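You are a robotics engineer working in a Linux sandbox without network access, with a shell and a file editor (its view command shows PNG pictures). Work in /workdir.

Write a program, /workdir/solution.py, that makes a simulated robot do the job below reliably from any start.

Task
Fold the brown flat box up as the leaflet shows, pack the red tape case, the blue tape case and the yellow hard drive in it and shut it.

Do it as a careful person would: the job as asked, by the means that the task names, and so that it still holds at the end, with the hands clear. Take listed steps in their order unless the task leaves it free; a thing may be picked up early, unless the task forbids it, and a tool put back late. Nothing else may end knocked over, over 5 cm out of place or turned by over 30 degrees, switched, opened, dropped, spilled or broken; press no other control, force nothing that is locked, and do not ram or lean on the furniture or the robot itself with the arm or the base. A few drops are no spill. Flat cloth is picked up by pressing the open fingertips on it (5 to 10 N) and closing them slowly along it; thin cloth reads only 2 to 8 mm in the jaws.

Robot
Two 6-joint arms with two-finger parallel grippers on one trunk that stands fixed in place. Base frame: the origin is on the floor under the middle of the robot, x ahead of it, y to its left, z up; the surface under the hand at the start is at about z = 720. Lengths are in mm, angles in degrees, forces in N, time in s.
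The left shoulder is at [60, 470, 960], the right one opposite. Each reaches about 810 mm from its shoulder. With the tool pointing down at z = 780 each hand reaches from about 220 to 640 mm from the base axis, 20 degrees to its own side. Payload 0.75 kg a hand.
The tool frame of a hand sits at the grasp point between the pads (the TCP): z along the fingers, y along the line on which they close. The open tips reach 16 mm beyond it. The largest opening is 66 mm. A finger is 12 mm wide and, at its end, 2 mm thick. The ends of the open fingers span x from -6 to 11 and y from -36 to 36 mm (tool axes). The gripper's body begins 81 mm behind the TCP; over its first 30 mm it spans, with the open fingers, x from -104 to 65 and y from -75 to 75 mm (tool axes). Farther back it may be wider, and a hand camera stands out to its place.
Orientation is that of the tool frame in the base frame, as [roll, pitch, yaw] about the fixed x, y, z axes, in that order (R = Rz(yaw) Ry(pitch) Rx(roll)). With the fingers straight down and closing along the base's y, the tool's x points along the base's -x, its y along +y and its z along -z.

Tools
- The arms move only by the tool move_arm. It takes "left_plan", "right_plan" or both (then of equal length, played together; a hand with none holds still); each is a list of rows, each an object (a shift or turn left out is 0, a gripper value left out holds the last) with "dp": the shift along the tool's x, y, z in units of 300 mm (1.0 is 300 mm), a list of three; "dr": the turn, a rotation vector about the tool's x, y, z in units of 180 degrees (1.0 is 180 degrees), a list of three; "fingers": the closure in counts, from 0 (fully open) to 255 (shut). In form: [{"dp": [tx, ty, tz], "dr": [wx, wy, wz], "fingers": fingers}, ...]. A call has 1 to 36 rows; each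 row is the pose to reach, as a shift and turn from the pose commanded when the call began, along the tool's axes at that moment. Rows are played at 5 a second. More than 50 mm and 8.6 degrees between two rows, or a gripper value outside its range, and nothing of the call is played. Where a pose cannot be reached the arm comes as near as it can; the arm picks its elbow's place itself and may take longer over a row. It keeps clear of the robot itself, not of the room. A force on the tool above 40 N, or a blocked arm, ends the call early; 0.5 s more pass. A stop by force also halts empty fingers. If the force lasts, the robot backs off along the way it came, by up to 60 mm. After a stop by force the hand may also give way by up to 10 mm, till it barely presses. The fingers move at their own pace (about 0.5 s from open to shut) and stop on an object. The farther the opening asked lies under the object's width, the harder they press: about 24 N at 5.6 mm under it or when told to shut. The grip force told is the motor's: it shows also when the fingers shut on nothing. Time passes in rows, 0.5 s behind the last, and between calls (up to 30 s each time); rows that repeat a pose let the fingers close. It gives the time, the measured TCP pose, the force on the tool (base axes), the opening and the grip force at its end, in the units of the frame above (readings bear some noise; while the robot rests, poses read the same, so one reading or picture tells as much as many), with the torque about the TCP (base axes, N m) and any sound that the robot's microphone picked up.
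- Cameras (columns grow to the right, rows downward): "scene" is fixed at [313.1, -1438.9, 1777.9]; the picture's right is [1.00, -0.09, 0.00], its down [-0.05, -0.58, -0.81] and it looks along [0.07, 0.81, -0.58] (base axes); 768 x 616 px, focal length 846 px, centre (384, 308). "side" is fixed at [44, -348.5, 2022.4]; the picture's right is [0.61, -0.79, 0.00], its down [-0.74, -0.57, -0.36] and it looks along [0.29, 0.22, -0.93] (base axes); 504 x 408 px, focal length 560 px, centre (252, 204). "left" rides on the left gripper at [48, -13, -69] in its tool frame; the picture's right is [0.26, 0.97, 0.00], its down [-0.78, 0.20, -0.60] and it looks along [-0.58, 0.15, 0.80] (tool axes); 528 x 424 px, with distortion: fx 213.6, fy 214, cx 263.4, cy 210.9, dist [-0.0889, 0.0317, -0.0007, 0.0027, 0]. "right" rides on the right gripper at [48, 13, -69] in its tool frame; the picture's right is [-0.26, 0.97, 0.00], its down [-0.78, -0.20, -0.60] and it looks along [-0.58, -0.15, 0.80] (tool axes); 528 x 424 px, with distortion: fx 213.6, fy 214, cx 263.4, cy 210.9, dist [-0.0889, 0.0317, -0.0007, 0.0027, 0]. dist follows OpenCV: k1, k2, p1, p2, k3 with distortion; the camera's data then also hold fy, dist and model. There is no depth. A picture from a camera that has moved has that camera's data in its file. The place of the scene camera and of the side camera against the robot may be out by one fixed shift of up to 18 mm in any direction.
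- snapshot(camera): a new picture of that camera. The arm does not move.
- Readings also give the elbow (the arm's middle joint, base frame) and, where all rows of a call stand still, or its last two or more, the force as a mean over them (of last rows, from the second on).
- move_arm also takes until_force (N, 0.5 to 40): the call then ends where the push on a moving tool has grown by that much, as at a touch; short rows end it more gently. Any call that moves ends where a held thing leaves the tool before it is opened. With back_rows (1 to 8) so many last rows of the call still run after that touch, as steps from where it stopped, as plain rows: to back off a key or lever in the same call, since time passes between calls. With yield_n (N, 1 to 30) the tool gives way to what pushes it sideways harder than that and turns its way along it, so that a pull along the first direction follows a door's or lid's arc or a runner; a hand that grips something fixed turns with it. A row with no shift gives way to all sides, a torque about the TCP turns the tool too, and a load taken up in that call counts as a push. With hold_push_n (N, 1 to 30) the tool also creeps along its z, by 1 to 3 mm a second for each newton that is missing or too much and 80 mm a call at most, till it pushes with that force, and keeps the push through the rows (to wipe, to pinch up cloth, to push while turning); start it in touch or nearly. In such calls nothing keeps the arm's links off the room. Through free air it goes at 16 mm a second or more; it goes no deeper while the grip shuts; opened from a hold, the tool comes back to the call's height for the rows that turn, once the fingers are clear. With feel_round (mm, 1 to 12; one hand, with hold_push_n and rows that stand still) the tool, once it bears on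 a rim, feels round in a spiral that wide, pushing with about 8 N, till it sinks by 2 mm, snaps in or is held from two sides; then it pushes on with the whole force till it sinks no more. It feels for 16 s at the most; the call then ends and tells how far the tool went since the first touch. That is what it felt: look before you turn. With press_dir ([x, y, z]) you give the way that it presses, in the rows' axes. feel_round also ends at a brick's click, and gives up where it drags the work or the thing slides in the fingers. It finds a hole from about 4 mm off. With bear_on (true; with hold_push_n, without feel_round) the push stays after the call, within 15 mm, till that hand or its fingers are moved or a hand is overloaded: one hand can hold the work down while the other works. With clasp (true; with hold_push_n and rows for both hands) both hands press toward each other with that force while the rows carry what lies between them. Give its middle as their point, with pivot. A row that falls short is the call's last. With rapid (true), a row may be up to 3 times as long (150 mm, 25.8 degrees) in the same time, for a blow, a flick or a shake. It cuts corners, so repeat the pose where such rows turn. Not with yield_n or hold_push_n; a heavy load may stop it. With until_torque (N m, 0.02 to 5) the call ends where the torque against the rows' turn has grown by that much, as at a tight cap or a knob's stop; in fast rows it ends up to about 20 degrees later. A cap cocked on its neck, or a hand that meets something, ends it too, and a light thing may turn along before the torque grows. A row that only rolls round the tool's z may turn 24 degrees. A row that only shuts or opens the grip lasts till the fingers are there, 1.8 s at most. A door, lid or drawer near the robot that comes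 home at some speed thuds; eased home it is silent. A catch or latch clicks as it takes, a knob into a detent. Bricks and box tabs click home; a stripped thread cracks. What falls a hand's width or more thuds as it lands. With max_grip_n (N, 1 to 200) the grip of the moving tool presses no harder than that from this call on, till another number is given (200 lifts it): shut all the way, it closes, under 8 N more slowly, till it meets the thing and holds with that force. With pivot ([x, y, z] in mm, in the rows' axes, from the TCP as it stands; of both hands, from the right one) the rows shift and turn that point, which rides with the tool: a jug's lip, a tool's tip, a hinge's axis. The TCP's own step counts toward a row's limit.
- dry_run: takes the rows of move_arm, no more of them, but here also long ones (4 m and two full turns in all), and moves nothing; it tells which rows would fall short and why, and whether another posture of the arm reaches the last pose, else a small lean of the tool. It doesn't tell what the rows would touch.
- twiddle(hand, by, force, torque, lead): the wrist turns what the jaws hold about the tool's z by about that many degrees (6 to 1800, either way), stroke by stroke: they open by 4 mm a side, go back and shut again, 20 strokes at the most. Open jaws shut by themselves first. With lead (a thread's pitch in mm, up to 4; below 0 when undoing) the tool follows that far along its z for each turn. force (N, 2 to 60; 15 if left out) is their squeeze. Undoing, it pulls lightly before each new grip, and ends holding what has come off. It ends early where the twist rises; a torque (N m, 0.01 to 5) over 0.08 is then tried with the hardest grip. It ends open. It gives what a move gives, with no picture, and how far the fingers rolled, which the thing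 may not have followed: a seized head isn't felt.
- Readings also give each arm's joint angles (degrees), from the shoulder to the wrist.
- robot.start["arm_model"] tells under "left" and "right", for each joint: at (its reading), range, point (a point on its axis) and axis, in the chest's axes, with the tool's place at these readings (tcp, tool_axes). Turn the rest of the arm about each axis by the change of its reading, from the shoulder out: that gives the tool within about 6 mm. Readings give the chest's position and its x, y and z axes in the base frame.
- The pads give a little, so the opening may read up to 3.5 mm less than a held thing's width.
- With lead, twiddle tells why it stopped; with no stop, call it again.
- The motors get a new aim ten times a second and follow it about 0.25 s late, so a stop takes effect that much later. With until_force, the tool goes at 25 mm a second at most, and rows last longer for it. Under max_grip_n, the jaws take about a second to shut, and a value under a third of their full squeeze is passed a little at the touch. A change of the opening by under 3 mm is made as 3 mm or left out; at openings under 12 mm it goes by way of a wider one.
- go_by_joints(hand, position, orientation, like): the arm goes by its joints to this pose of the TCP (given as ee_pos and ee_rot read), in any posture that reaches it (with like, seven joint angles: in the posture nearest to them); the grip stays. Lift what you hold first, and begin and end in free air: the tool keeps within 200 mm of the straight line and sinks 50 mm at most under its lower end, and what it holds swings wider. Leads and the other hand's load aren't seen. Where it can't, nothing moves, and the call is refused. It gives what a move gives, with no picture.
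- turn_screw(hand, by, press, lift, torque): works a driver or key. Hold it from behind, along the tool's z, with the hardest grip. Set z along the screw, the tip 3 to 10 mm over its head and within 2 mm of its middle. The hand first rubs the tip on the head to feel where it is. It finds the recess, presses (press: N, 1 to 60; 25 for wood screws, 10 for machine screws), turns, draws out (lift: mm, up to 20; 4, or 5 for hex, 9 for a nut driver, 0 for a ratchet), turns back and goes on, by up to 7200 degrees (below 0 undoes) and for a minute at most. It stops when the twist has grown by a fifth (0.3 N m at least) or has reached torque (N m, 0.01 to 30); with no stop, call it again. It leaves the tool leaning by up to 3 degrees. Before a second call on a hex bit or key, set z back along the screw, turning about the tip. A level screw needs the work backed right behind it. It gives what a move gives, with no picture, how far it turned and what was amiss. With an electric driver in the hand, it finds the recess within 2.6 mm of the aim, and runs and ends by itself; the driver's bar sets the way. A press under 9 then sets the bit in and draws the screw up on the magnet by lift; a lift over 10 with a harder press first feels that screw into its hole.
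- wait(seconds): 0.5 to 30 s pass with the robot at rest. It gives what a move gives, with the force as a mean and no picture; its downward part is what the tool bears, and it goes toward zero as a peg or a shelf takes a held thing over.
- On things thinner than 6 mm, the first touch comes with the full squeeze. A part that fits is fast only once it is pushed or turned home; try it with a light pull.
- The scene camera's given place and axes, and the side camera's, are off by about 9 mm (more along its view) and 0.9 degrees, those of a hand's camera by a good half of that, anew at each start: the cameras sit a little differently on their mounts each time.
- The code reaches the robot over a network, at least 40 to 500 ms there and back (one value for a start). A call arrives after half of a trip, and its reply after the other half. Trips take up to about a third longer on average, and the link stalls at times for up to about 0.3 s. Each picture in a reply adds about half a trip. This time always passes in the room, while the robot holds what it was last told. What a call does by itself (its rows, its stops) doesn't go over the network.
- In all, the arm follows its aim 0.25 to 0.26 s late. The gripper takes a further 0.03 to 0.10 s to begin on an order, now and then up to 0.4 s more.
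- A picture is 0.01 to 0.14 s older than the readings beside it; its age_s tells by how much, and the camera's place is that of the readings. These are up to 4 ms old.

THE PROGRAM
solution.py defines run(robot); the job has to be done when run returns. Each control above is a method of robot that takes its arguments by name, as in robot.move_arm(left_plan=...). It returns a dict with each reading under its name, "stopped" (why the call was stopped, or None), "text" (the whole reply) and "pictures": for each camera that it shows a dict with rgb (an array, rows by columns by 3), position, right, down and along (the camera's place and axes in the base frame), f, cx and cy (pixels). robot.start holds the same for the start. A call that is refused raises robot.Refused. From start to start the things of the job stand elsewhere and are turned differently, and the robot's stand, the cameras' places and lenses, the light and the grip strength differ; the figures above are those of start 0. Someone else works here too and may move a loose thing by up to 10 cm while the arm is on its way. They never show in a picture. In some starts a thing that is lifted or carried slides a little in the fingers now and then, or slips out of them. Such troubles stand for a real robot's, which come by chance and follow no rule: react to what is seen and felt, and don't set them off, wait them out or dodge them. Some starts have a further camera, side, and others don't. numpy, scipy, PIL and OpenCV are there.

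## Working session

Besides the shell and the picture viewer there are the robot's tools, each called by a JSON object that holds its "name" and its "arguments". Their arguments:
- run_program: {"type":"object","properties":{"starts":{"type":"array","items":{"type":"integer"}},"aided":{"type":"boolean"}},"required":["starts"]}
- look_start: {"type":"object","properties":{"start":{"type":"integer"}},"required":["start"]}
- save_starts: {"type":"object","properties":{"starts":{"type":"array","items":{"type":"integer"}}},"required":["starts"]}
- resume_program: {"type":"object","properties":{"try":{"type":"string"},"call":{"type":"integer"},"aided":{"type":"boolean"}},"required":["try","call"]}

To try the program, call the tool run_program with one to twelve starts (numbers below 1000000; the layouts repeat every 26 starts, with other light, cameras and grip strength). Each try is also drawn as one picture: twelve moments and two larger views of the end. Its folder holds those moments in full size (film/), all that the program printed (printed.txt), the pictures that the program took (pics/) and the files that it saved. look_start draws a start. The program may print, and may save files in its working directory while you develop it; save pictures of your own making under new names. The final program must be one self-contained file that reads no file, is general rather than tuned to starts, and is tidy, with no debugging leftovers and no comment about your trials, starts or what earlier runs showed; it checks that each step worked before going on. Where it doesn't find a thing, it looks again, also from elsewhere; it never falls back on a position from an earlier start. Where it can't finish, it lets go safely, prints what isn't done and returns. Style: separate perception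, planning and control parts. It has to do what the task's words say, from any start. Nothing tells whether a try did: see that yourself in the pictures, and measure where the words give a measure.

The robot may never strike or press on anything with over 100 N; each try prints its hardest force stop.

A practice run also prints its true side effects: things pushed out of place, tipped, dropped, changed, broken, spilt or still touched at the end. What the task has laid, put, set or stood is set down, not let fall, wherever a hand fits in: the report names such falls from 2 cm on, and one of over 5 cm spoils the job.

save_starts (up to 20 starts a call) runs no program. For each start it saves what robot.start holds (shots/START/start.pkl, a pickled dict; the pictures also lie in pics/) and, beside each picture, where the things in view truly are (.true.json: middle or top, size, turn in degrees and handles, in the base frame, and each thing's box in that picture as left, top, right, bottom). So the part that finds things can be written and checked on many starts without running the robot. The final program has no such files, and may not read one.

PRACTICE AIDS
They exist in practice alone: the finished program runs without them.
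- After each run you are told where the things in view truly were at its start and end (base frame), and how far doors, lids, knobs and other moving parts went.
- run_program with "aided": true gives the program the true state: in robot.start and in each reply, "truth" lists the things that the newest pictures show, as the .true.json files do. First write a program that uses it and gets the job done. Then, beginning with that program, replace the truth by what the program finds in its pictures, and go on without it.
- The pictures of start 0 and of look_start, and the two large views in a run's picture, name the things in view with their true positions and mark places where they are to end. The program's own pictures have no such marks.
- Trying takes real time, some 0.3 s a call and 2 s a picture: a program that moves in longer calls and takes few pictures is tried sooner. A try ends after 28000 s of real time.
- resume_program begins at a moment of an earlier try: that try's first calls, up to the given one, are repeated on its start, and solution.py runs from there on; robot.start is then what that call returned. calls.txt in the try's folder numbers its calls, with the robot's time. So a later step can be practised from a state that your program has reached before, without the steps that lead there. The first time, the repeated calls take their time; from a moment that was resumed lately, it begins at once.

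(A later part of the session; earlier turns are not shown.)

```bash
cd /workdir; cat src/50_motions.py src/55_choice.py
```

```text
# ======================================================================================================
# Planning: the motions of the hands, in the frame of the thing they work on
# ======================================================================================================

NO_PUSH = np.zeros(3)
HOVER = 55.0


class Key(NamedTuple):
    """A moment of a motion: the tool's pose, its opening, and the force that the tip at tool y = 'at' exerts."""
    pose: np.ndarray
    gap: float
    push: np.ndarray = NO_PUSH
    at: float = 0.0

    def moved(self, T):
        return self._replace(pose=T @ self.pose, push=T[:3, :3] @ self.push)

    def above(self, height):
        return self._replace(pose=raised(self.pose, height), push=NO_PUSH)

    def pressing(self, force):
        return self._replace(push=-UP * force)

    def toward(self, other, t):
        return Key(blend(self.pose, other.pose, t), *(a + (b - a) * t for a, b in zip(self[1:], other[1:])))


class Plan(NamedTuple):
    """One way to do a step: the hand, the keys it passes (the first is where it hovers), and what made them."""
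    side: str
    keys: list
    cost: float = 0.0
    style: object = None


class Jaws(NamedTuple):
    """Open jaws across a crease. Points are (out, up) from the crease; a positive tilt leans the hand inward."""
    crease: np.ndarray
    flip: int
    lean: float

    def inner_at(self, point, tilt, gap, push=(0, 0)):
        across = np.array([cos(tilt), 0, sin(tilt)])
        middle = np.array([point[0], 0, point[1] + 6 * abs(sin(self.lean))]) + across * gap / 2
        R = axes([sin(tilt), 0, -cos(tilt)], across * self.flip) @ ry(self.lean * self.flip)
        return Key(tips_at(middle, R), gap, np.array([push[0], 0.0, push[1]]), -self.flip * gap / 2).moved(self.crease)

    def outer_at(self, point, tilt, gap, push=(0, 0)):
        return self.inner_at(np.subtract(point, gap * heading(tilt)), tilt, gap, push)._replace(at=self.flip * gap / 2)

    def between(self, inner, outer, press=0.0):
        span = np.subtract(outer, inner)
        return self.inner_at(inner, atan2(span[1], span[0]), np.linalg.norm(span), (0, -press))


def jaw_styles(crease, alongs, leans=(0, 15, -15)):
    """The ways to set jaws across a crease, each with its cost; the first place along it is the best."""
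    for along, flip, lean in itertools.product(alongs, (1, -1), leans):
        yield Jaws(crease_frame(crease, along), flip, lean), abs(along - alongs[0]) / 15 + abs(lean) / 3


def on_flap(radius, angle):
    """A point of a flap's outer face."""
    return np.array([0, CARD / 2]) + radius * heading(angle) + CARD / 2 * heading(angle - 90)


# ---- one flap, one hand: the inner fingertip holds the box down and the outer one turns the flap

PRESS = 19.0
FLAT = 10.0         # up to this angle a flap's edge has to be pinched at the very tip
MOST_TILT = 49.0
FLAP_PLACES = {"side": (0, 30, -30), "wing": (205,), "tuck": (0, 40, -40), "top": (0, 20, -20), "front": (0, 15, -15)}


def flap_start(jaws, length, rest):
    """Jaws round a flap: one tip inside the crease, the other at the table beyond the flap's edge."""
    outer = on_flap(length, rest)[0] + 5
    return jaws.between((max(outer - (62 if rest <= FLAT else 64), -length), CARD), (outer, 0 if rest <= FLAT else 2))


def flap_roll(jaws, length, rest, gap, end):
    """The hand rolls about the inner tip and closes, so that the flap's edge keeps its place on the outer finger.

    'gap' is the opening at which that finger meets the edge. Gives the keys of the roll by the flap's angle.
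    """
    inner = np.array([on_flap(length, rest)[0] - gap, CARD])
    first, end = length * sin(rest) - 2 * (rest > FLAT), min(end, 46 if rest <= FLAT else 180)
    keys, tilt = {}, 0.0
    for angle in np.linspace(rest, end, int((end - rest) / 5) + 2):
        span = on_flap(length, angle) - inner
        depth = np.interp(angle, [rest, rest + 50], [first, min(first, -0.75 * inner[0], 0.35 * length)])
        sticking = atan2(span[1], span[0]) - np.degrees(np.arcsin(min(depth / np.linalg.norm(span), 1)))
        if sticking > MOST_TILT and angle < 108:
            break
        tilt = min(max(sticking, tilt), MOST_TILT) if keys else sticking
        gap, normal = span @ heading(tilt) - 0.078 * (span @ heading(tilt + 90)), heading(angle - 90)
        if angle - tilt > 80:
            gap = max(gap, (on_flap(0, angle) - inner) @ normal / (heading(tilt) @ normal))
        keys[angle] = jaws.inner_at(inner, tilt, gap, (0, -PRESS))
    return keys


def flap_release(jaws, tool, gap):
    """From a tool pose and opening, the jaws open and right themselves while the inner tip holds the box.

    A fingertip that is lifted off at a steep slant takes the card along.
    """
    inner, outer = apply(inv(jaws.crease) @ tool, TIP + np.outer([-1, 1], [0, jaws.flip * max(gap, 1) / 2, 0]))
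    tilt, steps = atan2(*(outer - inner)[[2, 0]]), np.linspace(0, 1, int(OPEN - gap) // 7 + 3)
    return [jaws.inner_at((inner[0], CARD), np.interp(t, [0.4, 1], [tilt, min(tilt, 28)]), gap + (OPEN - gap) * t, (0, -13))
            for t in steps]


def flap_plans(name, rest, end):
    length = flap_length(name)
    for jaws, cost in jaw_styles(name, FLAP_PLACES[name.split()[-1]]):
        start = flap_start(jaws, length, rest)
        roll = list(flap_roll(jaws, length, rest, start.gap - 5, end).values())
        free = flap_release(jaws, roll[-1].pose, roll[-1].gap)[-1]
        keys = [start.above(HOVER), start, *roll[::-5][::-1], free.above(HOVER)]
        yield from (Plan(side, keys, cost, jaws) for side in SIDES)


# ---- shut fingers as a stick: to hold the box down, to drag it, to shut the lid

def stick_styles(tilts, spins=(0, 90, 180, 270), bearings=range(0, 360, 45)):
    """Orientations of a shut hand that leans by a tilt toward a bearing, each with its cost."""
    for tilt in tilts:
        for bearing, spin in itertools.product(bearings if tilt else (0, 45), spins):
            yield rz(bearing) @ ry(tilt) @ DOWN @ rz(spin), tilt / 10


def stick_on(point, R):
    """A shut hand whose tip just touches this point of a level face."""
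    return Key(tips_at(np.asarray(point, float) + UP * 6 * abs(R[2, 0]), R), 0.0)


HOLD = 13.0


def hold_plans(places, sides=SIDES):
    """A stick on the box's floor; the first place is the best."""
    for rank, place in enumerate(places):
        for R, cost in stick_styles((0, 20, 35)):
            key = stick_on([*place, CARD], R)
            yield from (Plan(side, [key.above(HOVER + 15), key], cost + rank, HOLD) for side in sides)


# ---- an ear: jaws astride it turn with it. They push it low down, or the side wall would tip and jam it

EAR_GAP, EAR_END = 24.0, 133.0


def ear_way(name, style, angles):
    across, along = -1 if "left" in name else 1, -1 if "front" in name else 1
    (lean, flip), keys = style, []
    outward = lambda angle: np.array([across * cos(angle), along * sin(angle), 0])
    for angle in angles:
        R = lean @ axes(-UP, flip * outward(min(angle, 11 + 0.75 * angle)))
        outer = np.array([101.5 * across, 73.2 * along, 9 + 6 * abs(R[2, 0])]) + 42 * outward(angle + 90) + 1.5 * outward(angle)
        keys.append(Key(tips_at(outer - flip * R[:, 1] * EAR_GAP / 2, R), EAR_GAP))
    return keys


def ear_plans(name, rest):
    across, along = -1 if "left" in name else 1, -1 if "front" in name else 1
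    for tilt, slant, flip in itertools.product((0, 15, 26, 35), (0, 30, -12), (1, -1)):
        lean = from_rotvec(tilt * np.cross(UP, [across * sin(slant), along * cos(slant), 0]))
        keys = ear_way(name, (lean, flip), np.linspace(rest - 14, EAR_END, 5))
        for side in SIDES if tilt or not slant else ():
            yield Plan(side, [keys[0].above(HOVER + 10), *keys, keys[2].above(HOVER + 10)], tilt / 10 + abs(slant) / 20, (lean, flip))


# ---- the front: wall, wall top and inner wall roll over the ears

def on_inner_wall(bend, radius):
    """A point of the inner wall's outer face while the front wall stands; 'bend' is that of both upper creases."""
    return (np.array([0, CARD / 2 + 42.9]) + 6.9 * heading(90 + min(bend, 90))
            + radius * heading(90 + bend) + CARD / 2 * heading(bend))


BACKING = 24.0      # the height at which a fingertip backs the standing front wall


def front_raise(jaws, rest):
    """Jaws that lean outward take the bent front between them, and the lower tip raises the wall."""
    tilt = np.interp(rest, [20, 50], [-32, -40])
    under = on_flap(41, rest) + 9 * heading(tilt)
    under[1] = max(under[1], 3.0)
    keys = [jaws.outer_at(under + back * heading(90 + tilt), tilt, OPEN) for back in (75, 20, 0)]
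    for t in np.linspace(0, 1, 7):
        angle, radius = rest + (90 - rest) * t, np.interp(t, [0.3, 1], [33, BACKING])
        push = min(0.3 + 3 * t, 1) * 350 / radius * heading(angle + 90) - 4 * t * heading(angle)
        keys.append(jaws.outer_at(on_flap(radius, angle), tilt + (-52 - tilt) * t, OPEN, push))
    return keys


ROLL_PUSHES = {60: (-10, -3), 80: (-8, -7), 100: (-6, -10), 120: (-5, -12), 140: (-4, -12), 160: (-3, -11), 180: (-2, -9)}


def front_roll(jaws, first, last, upright=False):
    """The inner tip rolls the inner wall over, while the outer one backs the front wall."""
    keys = []
    for bend in range(first, last + 1, 20):
        inner = on_inner_wall(bend, 27)
        outer = (CARD / 2, inner[1] if upright else np.interp(bend, [80, 140, 180], [BACKING, BACKING - 3, BACKING - 7]))
        push = np.multiply(ROLL_PUSHES[bend], (not upright, 1))
        keys.append(jaws.between(inner, outer)._replace(push=jaws.crease[:3, :3] @ [push[0], 0, push[1]], at=0.0))
    return keys


FRONT_LEANS = (0, 12, -12, 24, -24)


def front_plans(rest, last):
    """The left hand raises the front and rolls it up to a bend."""
    for jaws, cost in jaw_styles("front", (0,), FRONT_LEANS):
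        keys = front_raise(jaws, rest)[::3] + front_roll(jaws, 60, last)[::2]
        yield Plan("left", keys + [keys[-1].above(HOVER)] * (last == 180), cost, jaws)


def front_takeover(jaws):
    """Upright jaws come down astride the half rolled front, and finish it."""
    keys = front_roll(jaws, 120, 180, upright=True)
    return [jaws.outer_at((7, 41), 0, keys[0].gap + 6)] + keys


def takeover_plans():
    for jaws, cost in jaw_styles("front", (-60, 60, -75, 75), FRONT_LEANS):
        keys = front_takeover(jaws)
        yield Plan("right", [keys[0].above(HOVER), keys[0], keys[-1]], cost, jaws)


# ---- the back wall and the lid

def lid_lift(jaws, tuck):
    """Jaws that hold the tuck flap carry the lid up round the back wall's crease."""
    keys = []
    for angle in np.linspace(0, 91, 8):
        tilt = tuck - 90 + (38 + 90 - tuck) * angle / 91
        edge = np.array([0, CARD / 2]) + 186 * heading(angle)
        keys.append(jaws.inner_at(edge + 16 * heading(tilt + 90) - 1.5 * heading(tilt), tilt, CARD))
    return keys


def lid_lift_plans(tuck):
    for jaws, cost in jaw_styles("back", (0, 30, -30)):
        keys = [key._replace(gap=30.0) for key in lid_lift(jaws, tuck)]
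        yield Plan("right", [keys[0].above(HOVER), *keys[::3], keys[-1], backed_off(keys[-1], 35)], cost, jaws)


def backed_off(key, distance):
    return Key(key.pose @ pose([0, 0, -distance]), key.gap)


def on_lid(turn, radius):
    """A point of the lid's outer face; 'turn' is the bend of the back wall's crease and the lid's together."""
    return (np.array([0, CARD / 2]) + 43.1 * heading(min(turn, 90)) + radius * heading(turn)
            + CARD / 2 * heading(turn - 90))


def lid_sweep(R, turns):
    """A stick's way behind the lid, over it and down on it."""
    frame, points = crease_frame("back"), [on_lid(turn, 105) for turn in turns]
    return [stick_on(apply(frame, [out, 0, up]), R) for out, up in points]


def lid_sweep_plans(rest):
    for R, cost in stick_styles((40, 30), bearings=(90, 60, 120, 30)):
        keys = lid_sweep(R, np.linspace(rest - 22, 180, 6))
        yield Plan("right", [backed_off(keys[0], 110), *keys, keys[-1].above(HOVER)], 4 - cost, R)


def stop_plans():
    """A stick that stands before the front wall, so that the box cannot slide away."""
    for R, cost in stick_styles((35, 45), bearings=(-90, -60, -120, -30)):
        key = Key(tips_at([0, -79.5 - 6 * abs(R[1, 0]), 24], R), 0.0)
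        yield Plan("left", [key.above(HOVER), key], cost - 3.5)


# ---- a standing wall as a handle

def wall_grip(jaws, angle):
    return jaws.outer_at(on_flap(24, angle) + 11 * heading(angle - 90), angle - 90, 25)


def wall_grip_plans(scene):
    for name in ("right side", "left side"):
        if scene.angles[name] > 65:
            for jaws, cost in jaw_styles(name, (0, 35, -35), (0, 20, -20)):
                key = wall_grip(jaws, scene.angles[name])
                yield from (Plan(side, [key.above(HOVER), key], cost) for side in SIDES)
# ======================================================================================================
# Planning: choosing among motions, finding a place for the box, routes through the air
# ======================================================================================================

COMFORT = 15.0      # more room than this is no better
PARK = {side: pose([300, -400 * MIRROR[side], 1000], DOWN) for side in SIDES}


class Choice(NamedTuple):
    plan: Plan
    room: float         # the least margin to any limit; below zero the plan cannot be used
    score: float
    joints: list
    shape: ArmShape


def joint_way(side, poses):
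    """The joint angles along some tool poses, without a jump of the wrist; None if one is out of reach."""
    way = []
    for T in poses:
        q = joints_for(side, T, way[-1] if way else None)
        if q is None:
            return None
        if not way and abs(q[3]) > 100:
            q = wrap(q * [1, 1, 1, 1, -1, 1] + [0, 0, 0, 180, 0, 180])
        way.append(q)
    return np.array(way)


def joint_room(way):
    """The margin to the joints' ends, to a stretched elbow and to a straight wrist."""
    ends = min((way - JOINT_RANGE[:, 0]).min(), (JOINT_RANGE[:, 1] - way).min())
    wrist = (way[:, 4] * np.sign(way[0, 4])).min()
    return min(2 * (ends - 6), way[:, 2].min() - 34, wrist - 12)


def air_room(shape, scene, but=None):
    """The margin of an arm to the robot's stand and to the things beside the box."""
    return min([shape.distance_to_block(STAND) - 15] + [shape.distance_to_block(b) - 6 for b in scene.obstacles(but)])


def rate(plan, scene, frame, but=None):
    way = joint_way(plan.side, [frame @ key.pose for key in plan.keys])
    room = -50.0 if way is None else joint_room(way)
    if room < 0:
        return Choice(plan, room, room - 100, None, None)
    shape = ArmShape.joined([ArmShape.at(plan.side, q, key.gap) for q, key in zip(way, plan.keys)])
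    room = min(room, air_room(shape, scene, but), 2 * (shape.palm[:, 2].min() - TABLE - 8))
    return Choice(plan, room, min(room, COMFORT) - plan.cost - 100 * (room < 0), way, shape)


def ranked(plans, scene, frame=None, but=None, keep=1):
    """The best few of some plans, whose keys are in this frame (else in the box's)."""
    frame, best = scene.box if frame is None else frame, []
    for plan in sorted(plans, key=lambda plan: plan.cost):
        if len(best) == keep and best[-1].score >= COMFORT - plan.cost:
            break
        best = sorted(best + [rate(plan, scene, frame, but)], key=lambda choice: -choice.score)[:keep]
    return best


def beside(choice, other):
    """The same choice, rated also by its margin to the other arm's shape."""
    room = min(choice.room, choice.shape.distance_to_arm(other) - 18)
    return choice._replace(room=room, score=min(room, COMFORT) - choice.plan.cost - 100 * (room < 0))


class Step(NamedTuple):
    """The plans for the working hand and, if one is needed, for the hand that holds the box meanwhile."""
    work: list
    hold: list = ()

    def choose(self, scene):
        """The best work and hold, and the room they leave; the hold is None in a step for one hand."""
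        if not self.hold:
            work = ranked(self.work, scene)[0]
            return work, None, work.room
        pairs, of = [], lambda plans, side: [plan for plan in plans if plan.side == side]
        for side in SIDES:
            works, holds = of(self.work, side), of(self.hold, OTHER[side])
            if works and holds:
                works = ranked(works, scene, keep=12)
                pairs += itertools.product(works, ranked(holds, scene, keep=24 if works[0].room >= 0 else 1))
        best = None
        for work, hold in sorted(pairs, key=lambda pair: -pair[0].score - pair[1].score):
            if best and best[0].score + best[1].score >= work.score + hold.score:
                break
            if min(work.room, hold.room) >= 0:
                work = beside(work, hold.shape)
            if not best or work.score + hold.score > best[0].score + best[1].score:
                best = work, hold
        return *best, min(best[0].room, best[1].room)


def box_room(scene, place):
    """The margin of the box, were it at this place, to the table's edge and to the things round it."""
    poses = panel_poses(scene.angles)
    rim = [apply(poses[name], np.column_stack([points, np.zeros(len(points))]))
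           for name, panel in PANELS.items()
           for points in [np.linspace(panel.outline, np.roll(panel.outline, -1, 0), 5).reshape(-1, 2)]]
    points = apply(lying(place), np.vstack(rim))
    return min([points[:, 0].min() - 195] + [block.distance(points).min() for block in scene.obstacles()])


def places_for_box(scene, turns):
    """Places to which the box can be slid in a straight line, the nearest first, each with its cost."""
    here = place_of(scene.box)
    needed = min(box_room(scene, here) - 2, 14.0)
    shifts = grid(range(-180, 121, 20), range(-140, 261, 20), turns)
    costs = np.linalg.norm(shifts * [1, 1, 2.5], axis=1) / 25
    for i in np.argsort(costs)[1:]:
        place = here + shifts[i]
        if 320 < place[0] < 520 and abs(wrap(place[2] - 180)) < 40 and all(
                box_room(scene, here + shifts[i] * t) > needed for t in (1, 0.66, 0.33)):
            yield place, costs[i]


def route(side, start, goal, gap, scene, other, but=None):
    """Joint angles to pass on the way from start to goal, keeping clear of all things; the last is the goal."""
    panels = list(scene.panel_blocks().values())

    def room_at(q):
        shape = ArmShape.at(side, q, gap)
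        return min(air_room(shape, scene, but), shape.distance_to_arm(other) - 15, shape.hand[:, 2].min() - TABLE - 12,
                   min(block.distance(shape.hand).min() for block in panels) - 8)

    def room_along(way):
        legs = [np.linspace(a, b, int(np.abs((b - a) / [3, 3, 3, 8, 8, 12]).max()) + 3)[1:-1]
                for a, b in zip([start] + way, way)]
        return min(room_at(q) for q in [*np.vstack(legs), *way[:-1]])

    def lifted(q, height):
        over = joints_for(side, raised(tool_pose(side, q), height), q)
        return q - [0, height / 8, 0, 0, 0, 0] if over is None or joint_room(over[None]) < -5 else over

    ways = [[goal]]
    for height in (60, 140):
        ways += [[lifted(start, height), goal], [lifted(goal, height), goal],
                 [lifted(start, height), lifted(goal, height), goal]]
    ways.append([lifted(start, 100), joints_for(side, PARK[side]), lifted(goal, 100), goal])
    enough, rated = min(room_at(start), room_at(goal), 10.0) - 3, []
    for way in ways:
        rated.append((room_along(way), way))
        if rated[-1][0] >= enough:
            return way
    room, way = max(rated, key=lambda pair: pair[0])
    if room < min(enough, -5):
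        raise Mishap(f"no free way for the {side} hand")
    return way


def better_place(scene, steps, handle, turns):
    """A place for the box with more room for these steps, within reach of the hand that slides it; or None."""
    def room_at(box, needed):
        there, least = replace(scene, box=box), COMFORT
        for step in steps:
            least = min(least, step.choose(there)[2])
            if least <= needed:
                break
        return least

    best, best_score = None, room_at(scene.box, -np.inf)
    best_score += 2 if best_score >= 0 else -30
    for place, cost in places_for_box(scene, turns):
        if COMFORT - 3 - cost <= best_score:
            break
        if rate(handle, replace(scene, box=lying(place)), lying(place)).room >= 0:
            room = min(room_at(lying(place), max(best_score + cost, 0)), COMFORT - 3)
            if room > 0 and room - cost > best_score:
                best, best_score = place, room - cost
    return best
```

```bash
cd /workdir; cat src/60_control.py src/70_hands.py src/80_fold.py
```

```text
# ======================================================================================================
# Control
# ======================================================================================================

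STIFFNESS = np.array([5.5, 3.4, 3.9, 1.6, 2.0, 1.0])    # N m for a degree


def droop(side, q, load=np.zeros(6)):
    """How far each joint rests beyond its command, and how far friction holds it back, in degrees.

    Pressing down takes weight off the shoulder, and friction with it.
    """
    reach = np.linalg.norm((chain(side, q)[1] - SHOULDER[side])[:2])
    relief = np.clip(1 - load[1] / 7.5, 0.5, 1)
    return (np.array([0, 0.175 + 0.0026 * reach, 0.41, 0, 0, 0]),
            np.array([0.18, (0.025 + 0.0026 * reach) * relief, 0.46, 0.26, 0.33, 0.25]))


def read_pose(reply, side):
    R = Rotation.from_euler("xyz", reply[side + "_ee_rot"], degrees=True).as_matrix()
    return pose(reply[side + "_ee_pos"], R)


def read_joints(reply, side):
    """The six joint angles, refined by the tool's pose, which is read more finely."""
    q = np.delete(np.array(reply[side + "_joint angles"], float), 2)
    fine = joints_for(side, read_pose(reply, side), q)
    return fine if fine is not None and np.abs(fine - q).max() < 0.6 else q


class Arm:
    """One arm's readings, and the commands that make its soft joints reach a key."""

    def __init__(self, side, start):
        self.side = side
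        self.offset = np.zeros(6)       # true joint angles less read ones
        self.read(start)
        self.wanted_gap = OPEN
        self.give_up()

    def read(self, reply):
        self.q = read_joints(reply, self.side)
        self.force = np.array(reply[self.side + "_contact_force"])
        self.gap = reply[self.side + "_finger_gap"]

    def give_up(self):
        """Takes the arm as it stands for the aim, as the robot does after a stop."""
        self.aim, self.command = self.q.copy(), tool_pose(self.side, self.q)
        self.sense, self.load, self.push, self.at = np.zeros(6), np.zeros(6), NO_PUSH, 0.0

    @property
    def joints(self):
        return self.q + self.offset

    @property
    def pose(self):
        return tool_pose(self.side, self.joints)

    @property
    def key(self):
        return Key(tool_pose(self.side, self.aim + self.offset), self.wanted_gap, self.push, self.at)

    @property
    def shape(self):
        return ArmShape.at(self.side, self.joints, self.gap)

    @property
    def miss(self):
        """How far the fingertips stand from where they should."""
        return apply(self.pose, TIP) - apply(self.key.pose, TIP)

    def command_for(self, key):
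        q = joints_for(self.side, key.pose, self.aim + self.offset)
        if q is None or (q < JOINT_RANGE[:, 0] + 2).any() or (q > JOINT_RANGE[:, 1] - 2).any():
            raise Mishap(f"a pose is out of the {self.side} hand's reach")
        torque = jacobian(self.side, q, TIP + [0, key.at, 0]).T @ key.push * np.degrees(1e-3)
        self.push, self.at = key.push, key.at
        return self.command_for_joints(q, torque / STIFFNESS)

    def command_for_joints(self, q, load):
        q = q - self.offset
        self.sense = np.clip(self.sense + (q + load - self.aim - self.load) / 0.15, -1, 1)
        self.aim, self.load = q, load
        sag, friction = droop(self.side, q, load)
        return q + load - sag + friction * self.sense

    def corrected_command(self):
        """The command that takes out what is left of each joint's error."""
        error = np.where(np.abs(self.aim - self.q) < 0.08, 0.0, self.aim - self.q)
        sag, friction = droop(self.side, self.aim, self.load)
        onward = joints_for(self.side, self.command, self.q) + error
        back = self.aim + self.load - sag + 0.8 * friction * np.sign(error)
        command = np.where(error * self.sense < 0, back, onward)
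        self.sense = np.where(error != 0, np.sign(error), self.sense)
        return command


class Rig:
    """The robot's calls: keys in, rows out. A call that is stopped or refused raises Mishap."""

    def __init__(self, robot):
        self.robot = robot
        self.arms = {side: Arm(side, robot.start) for side in SIDES}
        self.heard = ""

    def call(self, name, **arguments):
        try:
            reply = getattr(self.robot, name)(**arguments)
        except self.robot.Refused as refusal:
            raise Mishap(f"{name} was refused: {refusal}") from None
        if "left_ee_pos" in reply:
            for arm in self.arms.values():
                arm.read(reply)
        self.heard += " ".join(line for line in reply["text"].lower().splitlines() if "sound" in line)
        return reply

    def picture(self, camera):
        return self.call("snapshot", camera=camera)["pictures"][camera]

    def jump(self, side, q):
        """Goes by the joints, through free air."""
        arm = self.arms[side]
        command = arm.command_for_joints(q, np.zeros(6))
        T, arm.push = tool_pose(side, command), NO_PUSH
        try:
            reply = self.call("go_by_joints", hand=side, position=list(T[:3, 3]), like=list(np.insert(command, 2, 0)),
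                              orientation=list(Rotation.from_matrix(T[:3, :3]).as_euler("xyz", degrees=True)))
            if reply["stopped"]:
                raise Mishap(f"the {side} arm was stopped: {reply['stopped']}")
        except Mishap:
            arm.give_up()
            raise
        arm.command = T

    def follow(self, side, keys, step=12.0, turn=7.0, dwell=0, fingers=True, **options):
        """Moves through keys (in the base frame), by about 'step' mm and 'turn' degrees a row."""
        arm, rows = self.arms[side], []
        for key in keys:
            last = arm.key
            distance, angle = apart(last.pose, key.pose)
            count = int(np.ceil(max(distance / step, angle / turn, np.linalg.norm(key.push - last.push) / 7, 1) - 0.05))
            for t in np.arange(1, count + 1) / count:
                between = last.toward(key, t)
                if fingers:
                    arm.wanted_gap = between.gap
                rows.append((tool_pose(side, arm.command_for(between)), arm.wanted_gap))
        self.play(side, rows + rows[-1:] * dwell, **options)

    def grip(self, side, gap, force=200, rows=3):
        arm = self.arms[side]
        arm.wanted_gap = gap
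        self.play(side, [(arm.command, gap)] * rows, max_grip_n=force)

    def settle(self, side, within=1.5):
        arm = self.arms[side]
        for _ in range(3):
            if np.linalg.norm(arm.miss) > within:
                self.play(side, [(tool_pose(side, arm.corrected_command()), arm.wanted_gap)])

    def play(self, side, rows, **options):
        """Plays commanded poses with their openings, split into the steps and calls that the robot takes."""
        arm, steps = self.arms[side], []
        for before, (T, gap) in zip([arm.command] + [T for T, _ in rows], rows):
            count = int(max(np.divide(apart(before, T), (48, 8.3)))) + 1
            steps += [(blend(before, T, i / count), gap) for i in range(1, count + 1)]
        for first in range(0, len(steps), 36):
            part, back = steps[first:first + 36], inv(arm.command)
            plan = [{"dp": list((back @ T)[:3, 3] / 300), "dr": list(rotvec((back @ T)[:3, :3]) / 180),
                     "fingers": int(round(np.clip(255 * (1 - gap / OPEN), 0, 255)))} for T, gap in part]
            try:
                reply = self.call("move_arm", **{side + "_plan": plan}, **options)
                if reply["stopped"] or "out of reach" in reply["text"]:
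                    raise Mishap(f"the {side} arm was stopped: {reply['stopped'] or 'out of reach'}")
            except Mishap:
                arm.give_up()
                raise
            arm.command = part[-1][0]


class Hands:
    """The moves that all steps share: going to the work, landing, holding the box down and sliding it."""

    def __init__(self, rig, eyes, scene):
        self.rig, self.eyes, self.scene = rig, eyes, scene
        self.arms = rig.arms
        self.hold = None        # the plan of the hand that holds the box down

    def on_box(self, keys):
        return [key.moved(self.scene.box) for key in keys]

    def travel(self, side, q, but=None):
        arm = self.arms[side]
        if np.abs(q - arm.aim - arm.offset).max() > 1.5:
            for stop in route(side, arm.joints, q, arm.gap, self.scene, self.arms[OTHER[side]].shape, but):
                self.rig.jump(side, stop)

    def park(self, side):
        self.travel(side, joints_for(side, PARK[side]))

    def clear_of(self, choice):
        """Parks the other hand if it is idle and in the way of a plan."""
        other = OTHER[choice.plan.side]
        if not (self.hold and self.hold.side == other) and choice.shape.distance_to_arm(self.arms[other].shape) < 60:
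            self.park(other)

    def go_to(self, choice, but=None):
        """Takes a hand to where its plan hovers."""
        self.clear_of(choice)
        self.travel(choice.plan.side, choice.joints[0], but)

    def land(self, side, key, press=0.0, within=1.5):
        """Comes down on a key from where the hand hovers."""
        if abs(key.gap - self.arms[side].wanted_gap) > 6:
            self.rig.grip(side, key.gap, rows=2)
        self.rig.follow(side, [key.above(HOVER), key.above(8)], step=20, max_grip_n=200)
        self.rig.settle(side, within)
        self.rig.follow(side, [key.above(4), key] + [key.pressing(press)] * (press > 0), step=4)

    def rise(self, side, gap=None, height=HOVER):
        key = self.arms[side].key.above(0)
        free = key._replace(gap=key.gap if gap is None else gap)
        self.rig.follow(side, [key, key.above(3), free.above(6), free.above(12), free.above(height)], step=20, max_grip_n=200)

    def let_go(self):
        if self.hold:
            side, self.hold = self.hold.side, None
            self.rise(side, height=HOVER + 15)

    def recover(self):
        """After a mishap: opens the hands that are low, lifts them, and looks again."""
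        self.hold = None
        for side, arm in self.arms.items():
            height = TABLE + 90 - apply(arm.pose, TIP)[2]
            if height > 0:
                arm.give_up()
                self.rise(side, min(arm.gap + 14, OPEN) if arm.gap > 2 else 0.0, max(height, 15))
        self.eyes.look_at_box()

    def with_travel(self, plans):
        """The same plans, dearer by the way that each hand has to go."""
        def way(plan):
            distance, angle = apart(self.arms[plan.side].pose, self.scene.box @ plan.keys[0].pose)
            return min(distance / 150 + angle / 30, 3.0)
        return [plan._replace(cost=plan.cost + way(plan)) for plan in plans]

    def choose(self, step):
        """Chooses the plans of a step, keeping the present hold if it will do."""
        step = step._replace(work=self.with_travel(step.work))
        if any(plan is self.hold for plan in step.hold):
            work, hold, room = step._replace(hold=[self.hold]).choose(self.scene)
            if room > 3:
                return work, hold, room
        return step.choose(self.scene)

    def prepare(self, step):
        """Makes room for a step, sets the holding hand and brings the working one over its work. Gives its plan."""
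        for _ in range(4):
            work, hold, room = self.choose(step)
            if room < 2 and self.make_room([step]):
                continue
            if room < 0:
                raise Mishap("no hand can get at the work")
            planned = self.scene.box
            if not (hold and hold.plan is self.hold):
                self.let_go()
                if hold and not self.take_hold(hold, planned):
                    continue
            self.go_to(work)
            self.eyes.look_at_box()
            if self.still_at(planned):
                return work.plan
            self.let_go()
        raise Mishap("the box does not stay where it is seen")

    def still_at(self, planned):
        distance, angle = apart(planned, self.scene.box)
        return distance < 14 and angle < 4

    def take_hold(self, choice, planned):
        self.go_to(choice)
        self.eyes.look_at_box()
        if not self.still_at(planned):
            return False
        self.land(choice.plan.side, self.on_box(choice.plan.keys)[-1], press=choice.plan.style or 0, within=4)
        self.hold = choice.plan
        return True

    def make_room(self, steps):
        """Slides the box to the nearest place that leaves these steps enough room. Tells whether it moved."""
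        grips = list(wall_grip_plans(self.scene))
        handle = Step(grips or list(hold_plans([(0, 0), (60, 0)])))
        choice = self.choose(handle)[0]
        place = better_place(self.scene, steps, choice.plan, (0, -10, 10, -20, 20, -30, 30) if grips else (0,))
        if place is None or choice.room < 0:
            return False
        self.let_go()
        planned, side = self.scene.box, choice.plan.side
        self.go_to(choice)
        self.eyes.look_at_box()
        if self.still_at(planned):
            key = choice.plan.keys[-1]
            self.land(side, key.moved(self.scene.box), press=0 if grips else 13, within=3)
            if grips:
                self.rig.grip(side, 0)
            else:
                key = key.pressing(13)
            way = [key.moved(blend(self.scene.box, lying(place), t)) for t in np.linspace(0, 1, 5)[1:]]
            self.rig.follow(side, way, turn=4, fingers=False)
            self.scene.box = lying(place)
            self.rig.grip(side, key.gap, rows=2)
            self.rise(side)
            self.eyes.look_at_box()
        return True
# ======================================================================================================
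# The job
# ======================================================================================================

SQUEEZE, EDGE_PINCH = 8, 13


def spring_back(angle):
    """Where a crease comes to rest after it has been bent to this angle."""
    return max(0.62 * angle - 8, 0.0)


class Folder:
    """The folding steps of the leaflet."""

    def __init__(self, hands):
        self.hands, self.rig, self.eyes, self.scene = hands, hands.rig, hands.eyes, hands.scene
        self.angles = hands.scene.angles

    def until(self, done, attempt, what, tries):
        """Repeats an attempt until the pictures show that it is done."""
        for _ in range(tries):
            if done():
                return
            try:
                attempt()
            except Mishap as mishap:
                print(f"{what}: {mishap}")
                self.hands.recover()
        if not done():
            raise Stuck(f"could not {what}")

    # ---- sides, wings and the tuck flap

    def fold_flap(self, name, goal, end):
        def attempt():
            plan = self.hands.prepare(Step(list(flap_plans(name, self.scene.bend(name), end))))
            self.roll_flap(plan.side, plan.style, name, end)
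            self.eyes.look_at_box(touched=[name])

        self.until(lambda: self.scene.bend(name) >= goal, attempt, f"fold the {name} up", 9)

    def roll_flap(self, side, jaws, name, end):
        arm, length, rest = self.rig.arms[side], flap_length(name), max(self.scene.bend(name), 0.0)
        start = flap_start(jaws, length, rest)
        self.hands.land(side, start.moved(self.scene.box), press=12 if rest <= FLAT else 14)
        try:
            if rest <= FLAT:
                self.lift_flat_flap(side, jaws, length, rest)
            else:
                self.turn_raised_flap(side, flap_roll(jaws, length, rest, start.gap - 5, end))
        except Mishap as mishap:
            print(f"the {name}: {mishap}")
        arm.wanted_gap = arm.gap
        keys = flap_release(jaws, inv(self.scene.box) @ arm.pose, min(arm.gap, OPEN))
        self.rig.follow(side, self.hands.on_box(keys), max_grip_n=200)
        self.hands.rise(side)

    def lift_flat_flap(self, side, jaws, length, rest):
        arm = self.rig.arms[side]
        self.rig.grip(side, 0, force=EDGE_PINCH, rows=1)
        if arm.gap < length - 14:
            raise Mishap("the finger missed the edge")
        keys = self.hands.on_box(flap_roll(jaws, length, rest, arm.gap, 180).values())
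        out = (self.scene.box @ jaws.crease)[:3, 0]
        shift = pose(out * ((apply(arm.pose, TIP) - apply(keys[0].pose, TIP)) @ out))
        self.scene.box, keys = shift @ self.scene.box, [key.moved(shift) for key in keys]
        self.rig.follow(side, keys[:4], turn=5, fingers=False)
        self.rig.follow(side, keys[4:], turn=5, fingers=False, max_grip_n=SQUEEZE)

    def turn_raised_flap(self, side, roll):
        tight = lambda low, high, by: self.hands.on_box([key._replace(gap=key.gap - by) for angle, key in roll.items()
                                                         if low <= angle < high])
        self.rig.follow(side, tight(0, 113, 5), turn=5, max_grip_n=SQUEEZE)
        if max(roll) >= 113:
            self.rig.follow(side, tight(113, 180, 2.5), dwell=10, max_grip_n=200)

    # ---- the ears

    def ear_step(self, name):
        return Step(list(ear_plans(name, self.angles[name])), HOLDS)

    def fold_ears(self):
        def attempt():
            plan = self.hands.prepare(self.ear_step(name))
            way = lambda *span: self.hands.on_box(ear_way(name, plan.style, np.linspace(*span)))
            keys = way(self.angles[name] - 14, EAR_END, 14)
            self.rig.grip(plan.side, EAR_GAP, rows=1)
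            self.rig.follow(plan.side, [keys[0].above(HOVER + 10), keys[0].above(15)], step=20)
            self.rig.follow(plan.side, keys, dwell=10)
            back = way(EAR_END, 62, 5)
            self.rig.follow(plan.side, back + [back[-1].above(HOVER + 10)], step=20)
            self.angles[name] = 78.0
            self.eyes.look_at_box(touched=[name])

        if any(self.angles[name] < 62 for name in EARS):
            self.hands.make_room([self.ear_step(name) for name in EARS])
        for name in sorted(EARS, key=lambda name: "front" in name):
            self.until(lambda: self.angles[name] >= 62, attempt, f"turn the {name} in", 4)
        self.hands.let_go()

    # ---- the front

    def front_locked(self):
        return self.angles["front"] > 80 and self.scene.bend("top") > 165

    def close_front(self):
        def attempt():
            self.fold_flap("top", 50, 125)
            self.fold_flap("front", 14, 60)
            rest = self.angles["front"]
            step, alone = Step(list(front_plans(rest, 100)), MIDDLE_HOLDS), Step(list(front_plans(rest, 180)))
            if min(step.choose(self.scene)[2], alone.choose(self.scene)[2]) < 5:
                self.hands.make_room([step, alone]) or self.hands.make_room([step, Step(list(takeover_plans()))])
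            self.roll_front(self.hands.prepare(step).style, rest)
            self.eyes.look_at_box(touched=["front", "top", "inner"])

        self.until(self.front_locked, attempt, "lock the front wall", 5)

    def roll_front(self, jaws, rest):
        hands, rig, side = self.hands, self.rig, "left"
        keys = hands.on_box(front_raise(jaws, rest))
        rig.grip(side, OPEN, rows=1)
        rig.follow(side, keys[:2], step=20)
        rig.settle(side, 2.0)
        rig.follow(side, keys[2:] + hands.on_box(front_roll(jaws, 60, 100)), step=8)
        self.angles.update(front=90.0, top=90.0, inner=10.0)
        hands.let_go()
        keys = front_roll(jaws, 100, 180)
        alone = rate(Plan(side, keys + [keys[-1].above(HOVER)]), self.scene, self.scene.box)
        if alone.room > 2:
            hands.clear_of(alone)
        else:
            left, side = rig.arms["left"].shape, "right"
            choices = [beside(choice, left) for choice in ranked(takeover_plans(), self.scene, keep=40) if choice.room >= 0]
            choice = max(choices, key=lambda choice: choice.score, default=None)
            if not choice or choice.room < 0:
                raise Mishap("no hand can finish the front")
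            hands.travel(side, choice.joints[0])
            keys = front_takeover(choice.plan.style)
            hands.land(side, keys[0].moved(self.scene.box), within=2.5)
        rig.follow(side, hands.on_box(keys[1:] + [keys[-1]._replace(gap=0.0)]), step=8, dwell=3)
        self.angles.update(inner=90.0)
        if side == "right":
            hands.rise("left", OPEN)
        rig.grip(side, 30, rows=2)
        hands.rise(side, 30)

    # ---- the back wall and the lid

    def raise_lid(self):
        def attempt():
            tuck = self.angles["tuck"]
            jaws = self.hands.prepare(Step(list(lid_lift_plans(tuck)), HOLDS)).style
            keys = self.hands.on_box(lid_lift(jaws, tuck))
            self.hands.land("right", keys[0]._replace(gap=30.0), within=3)
            self.rig.grip("right", 0)
            self.rig.follow("right", keys[1:], step=20, fingers=False, dwell=10)
            self.rig.follow("right", keys[-2:3:-1], step=20, fingers=False)
            self.rig.grip("right", 40, rows=2)
            self.rig.follow("right", [backed_off(keys[4], 45)], step=20, fingers=False)
            self.angles["back"] = 47.0
            self.eyes.look_at_box(touched=["back", "lid"])

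        self.until(lambda: self.angles["back"] > 25, attempt, "raise the back wall", 3)
        self.hands.let_go()

    def shut(self):
        rest = self.angles["back"] + self.angles["lid"]
        plan = self.hands.prepare(Step(list(lid_sweep_plans(rest)), list(stop_plans())))
        keys = self.hands.on_box(lid_sweep(plan.style, np.linspace(rest - 22, 180, 18)))
        self.rig.grip("right", 0, rows=1)
        self.rig.follow("right", [backed_off(keys[0], 110), keys[0]], step=20)
        if self.rig.verbose:
            for key in keys[1:]:
                self.rig.follow("right", [key], step=15)
        self.rig.follow("right", keys[1:] * (not self.rig.verbose) + [keys[-1].pressing(10)], step=15, dwell=10)
        self.hands.rise("right")
        self.hands.let_go()
        self.eyes.look_at_box(touched=["back", "lid"])


HOLDS = list(hold_plans([(0, 0), (0, -45), (0, 45), (45, 0), (-45, 0)]))
MIDDLE_HOLDS = [plan for plan in HOLDS if abs(apply(plan.keys[-1].pose, TIP) - (0, 25, 0))[:2].max() < 30]
```

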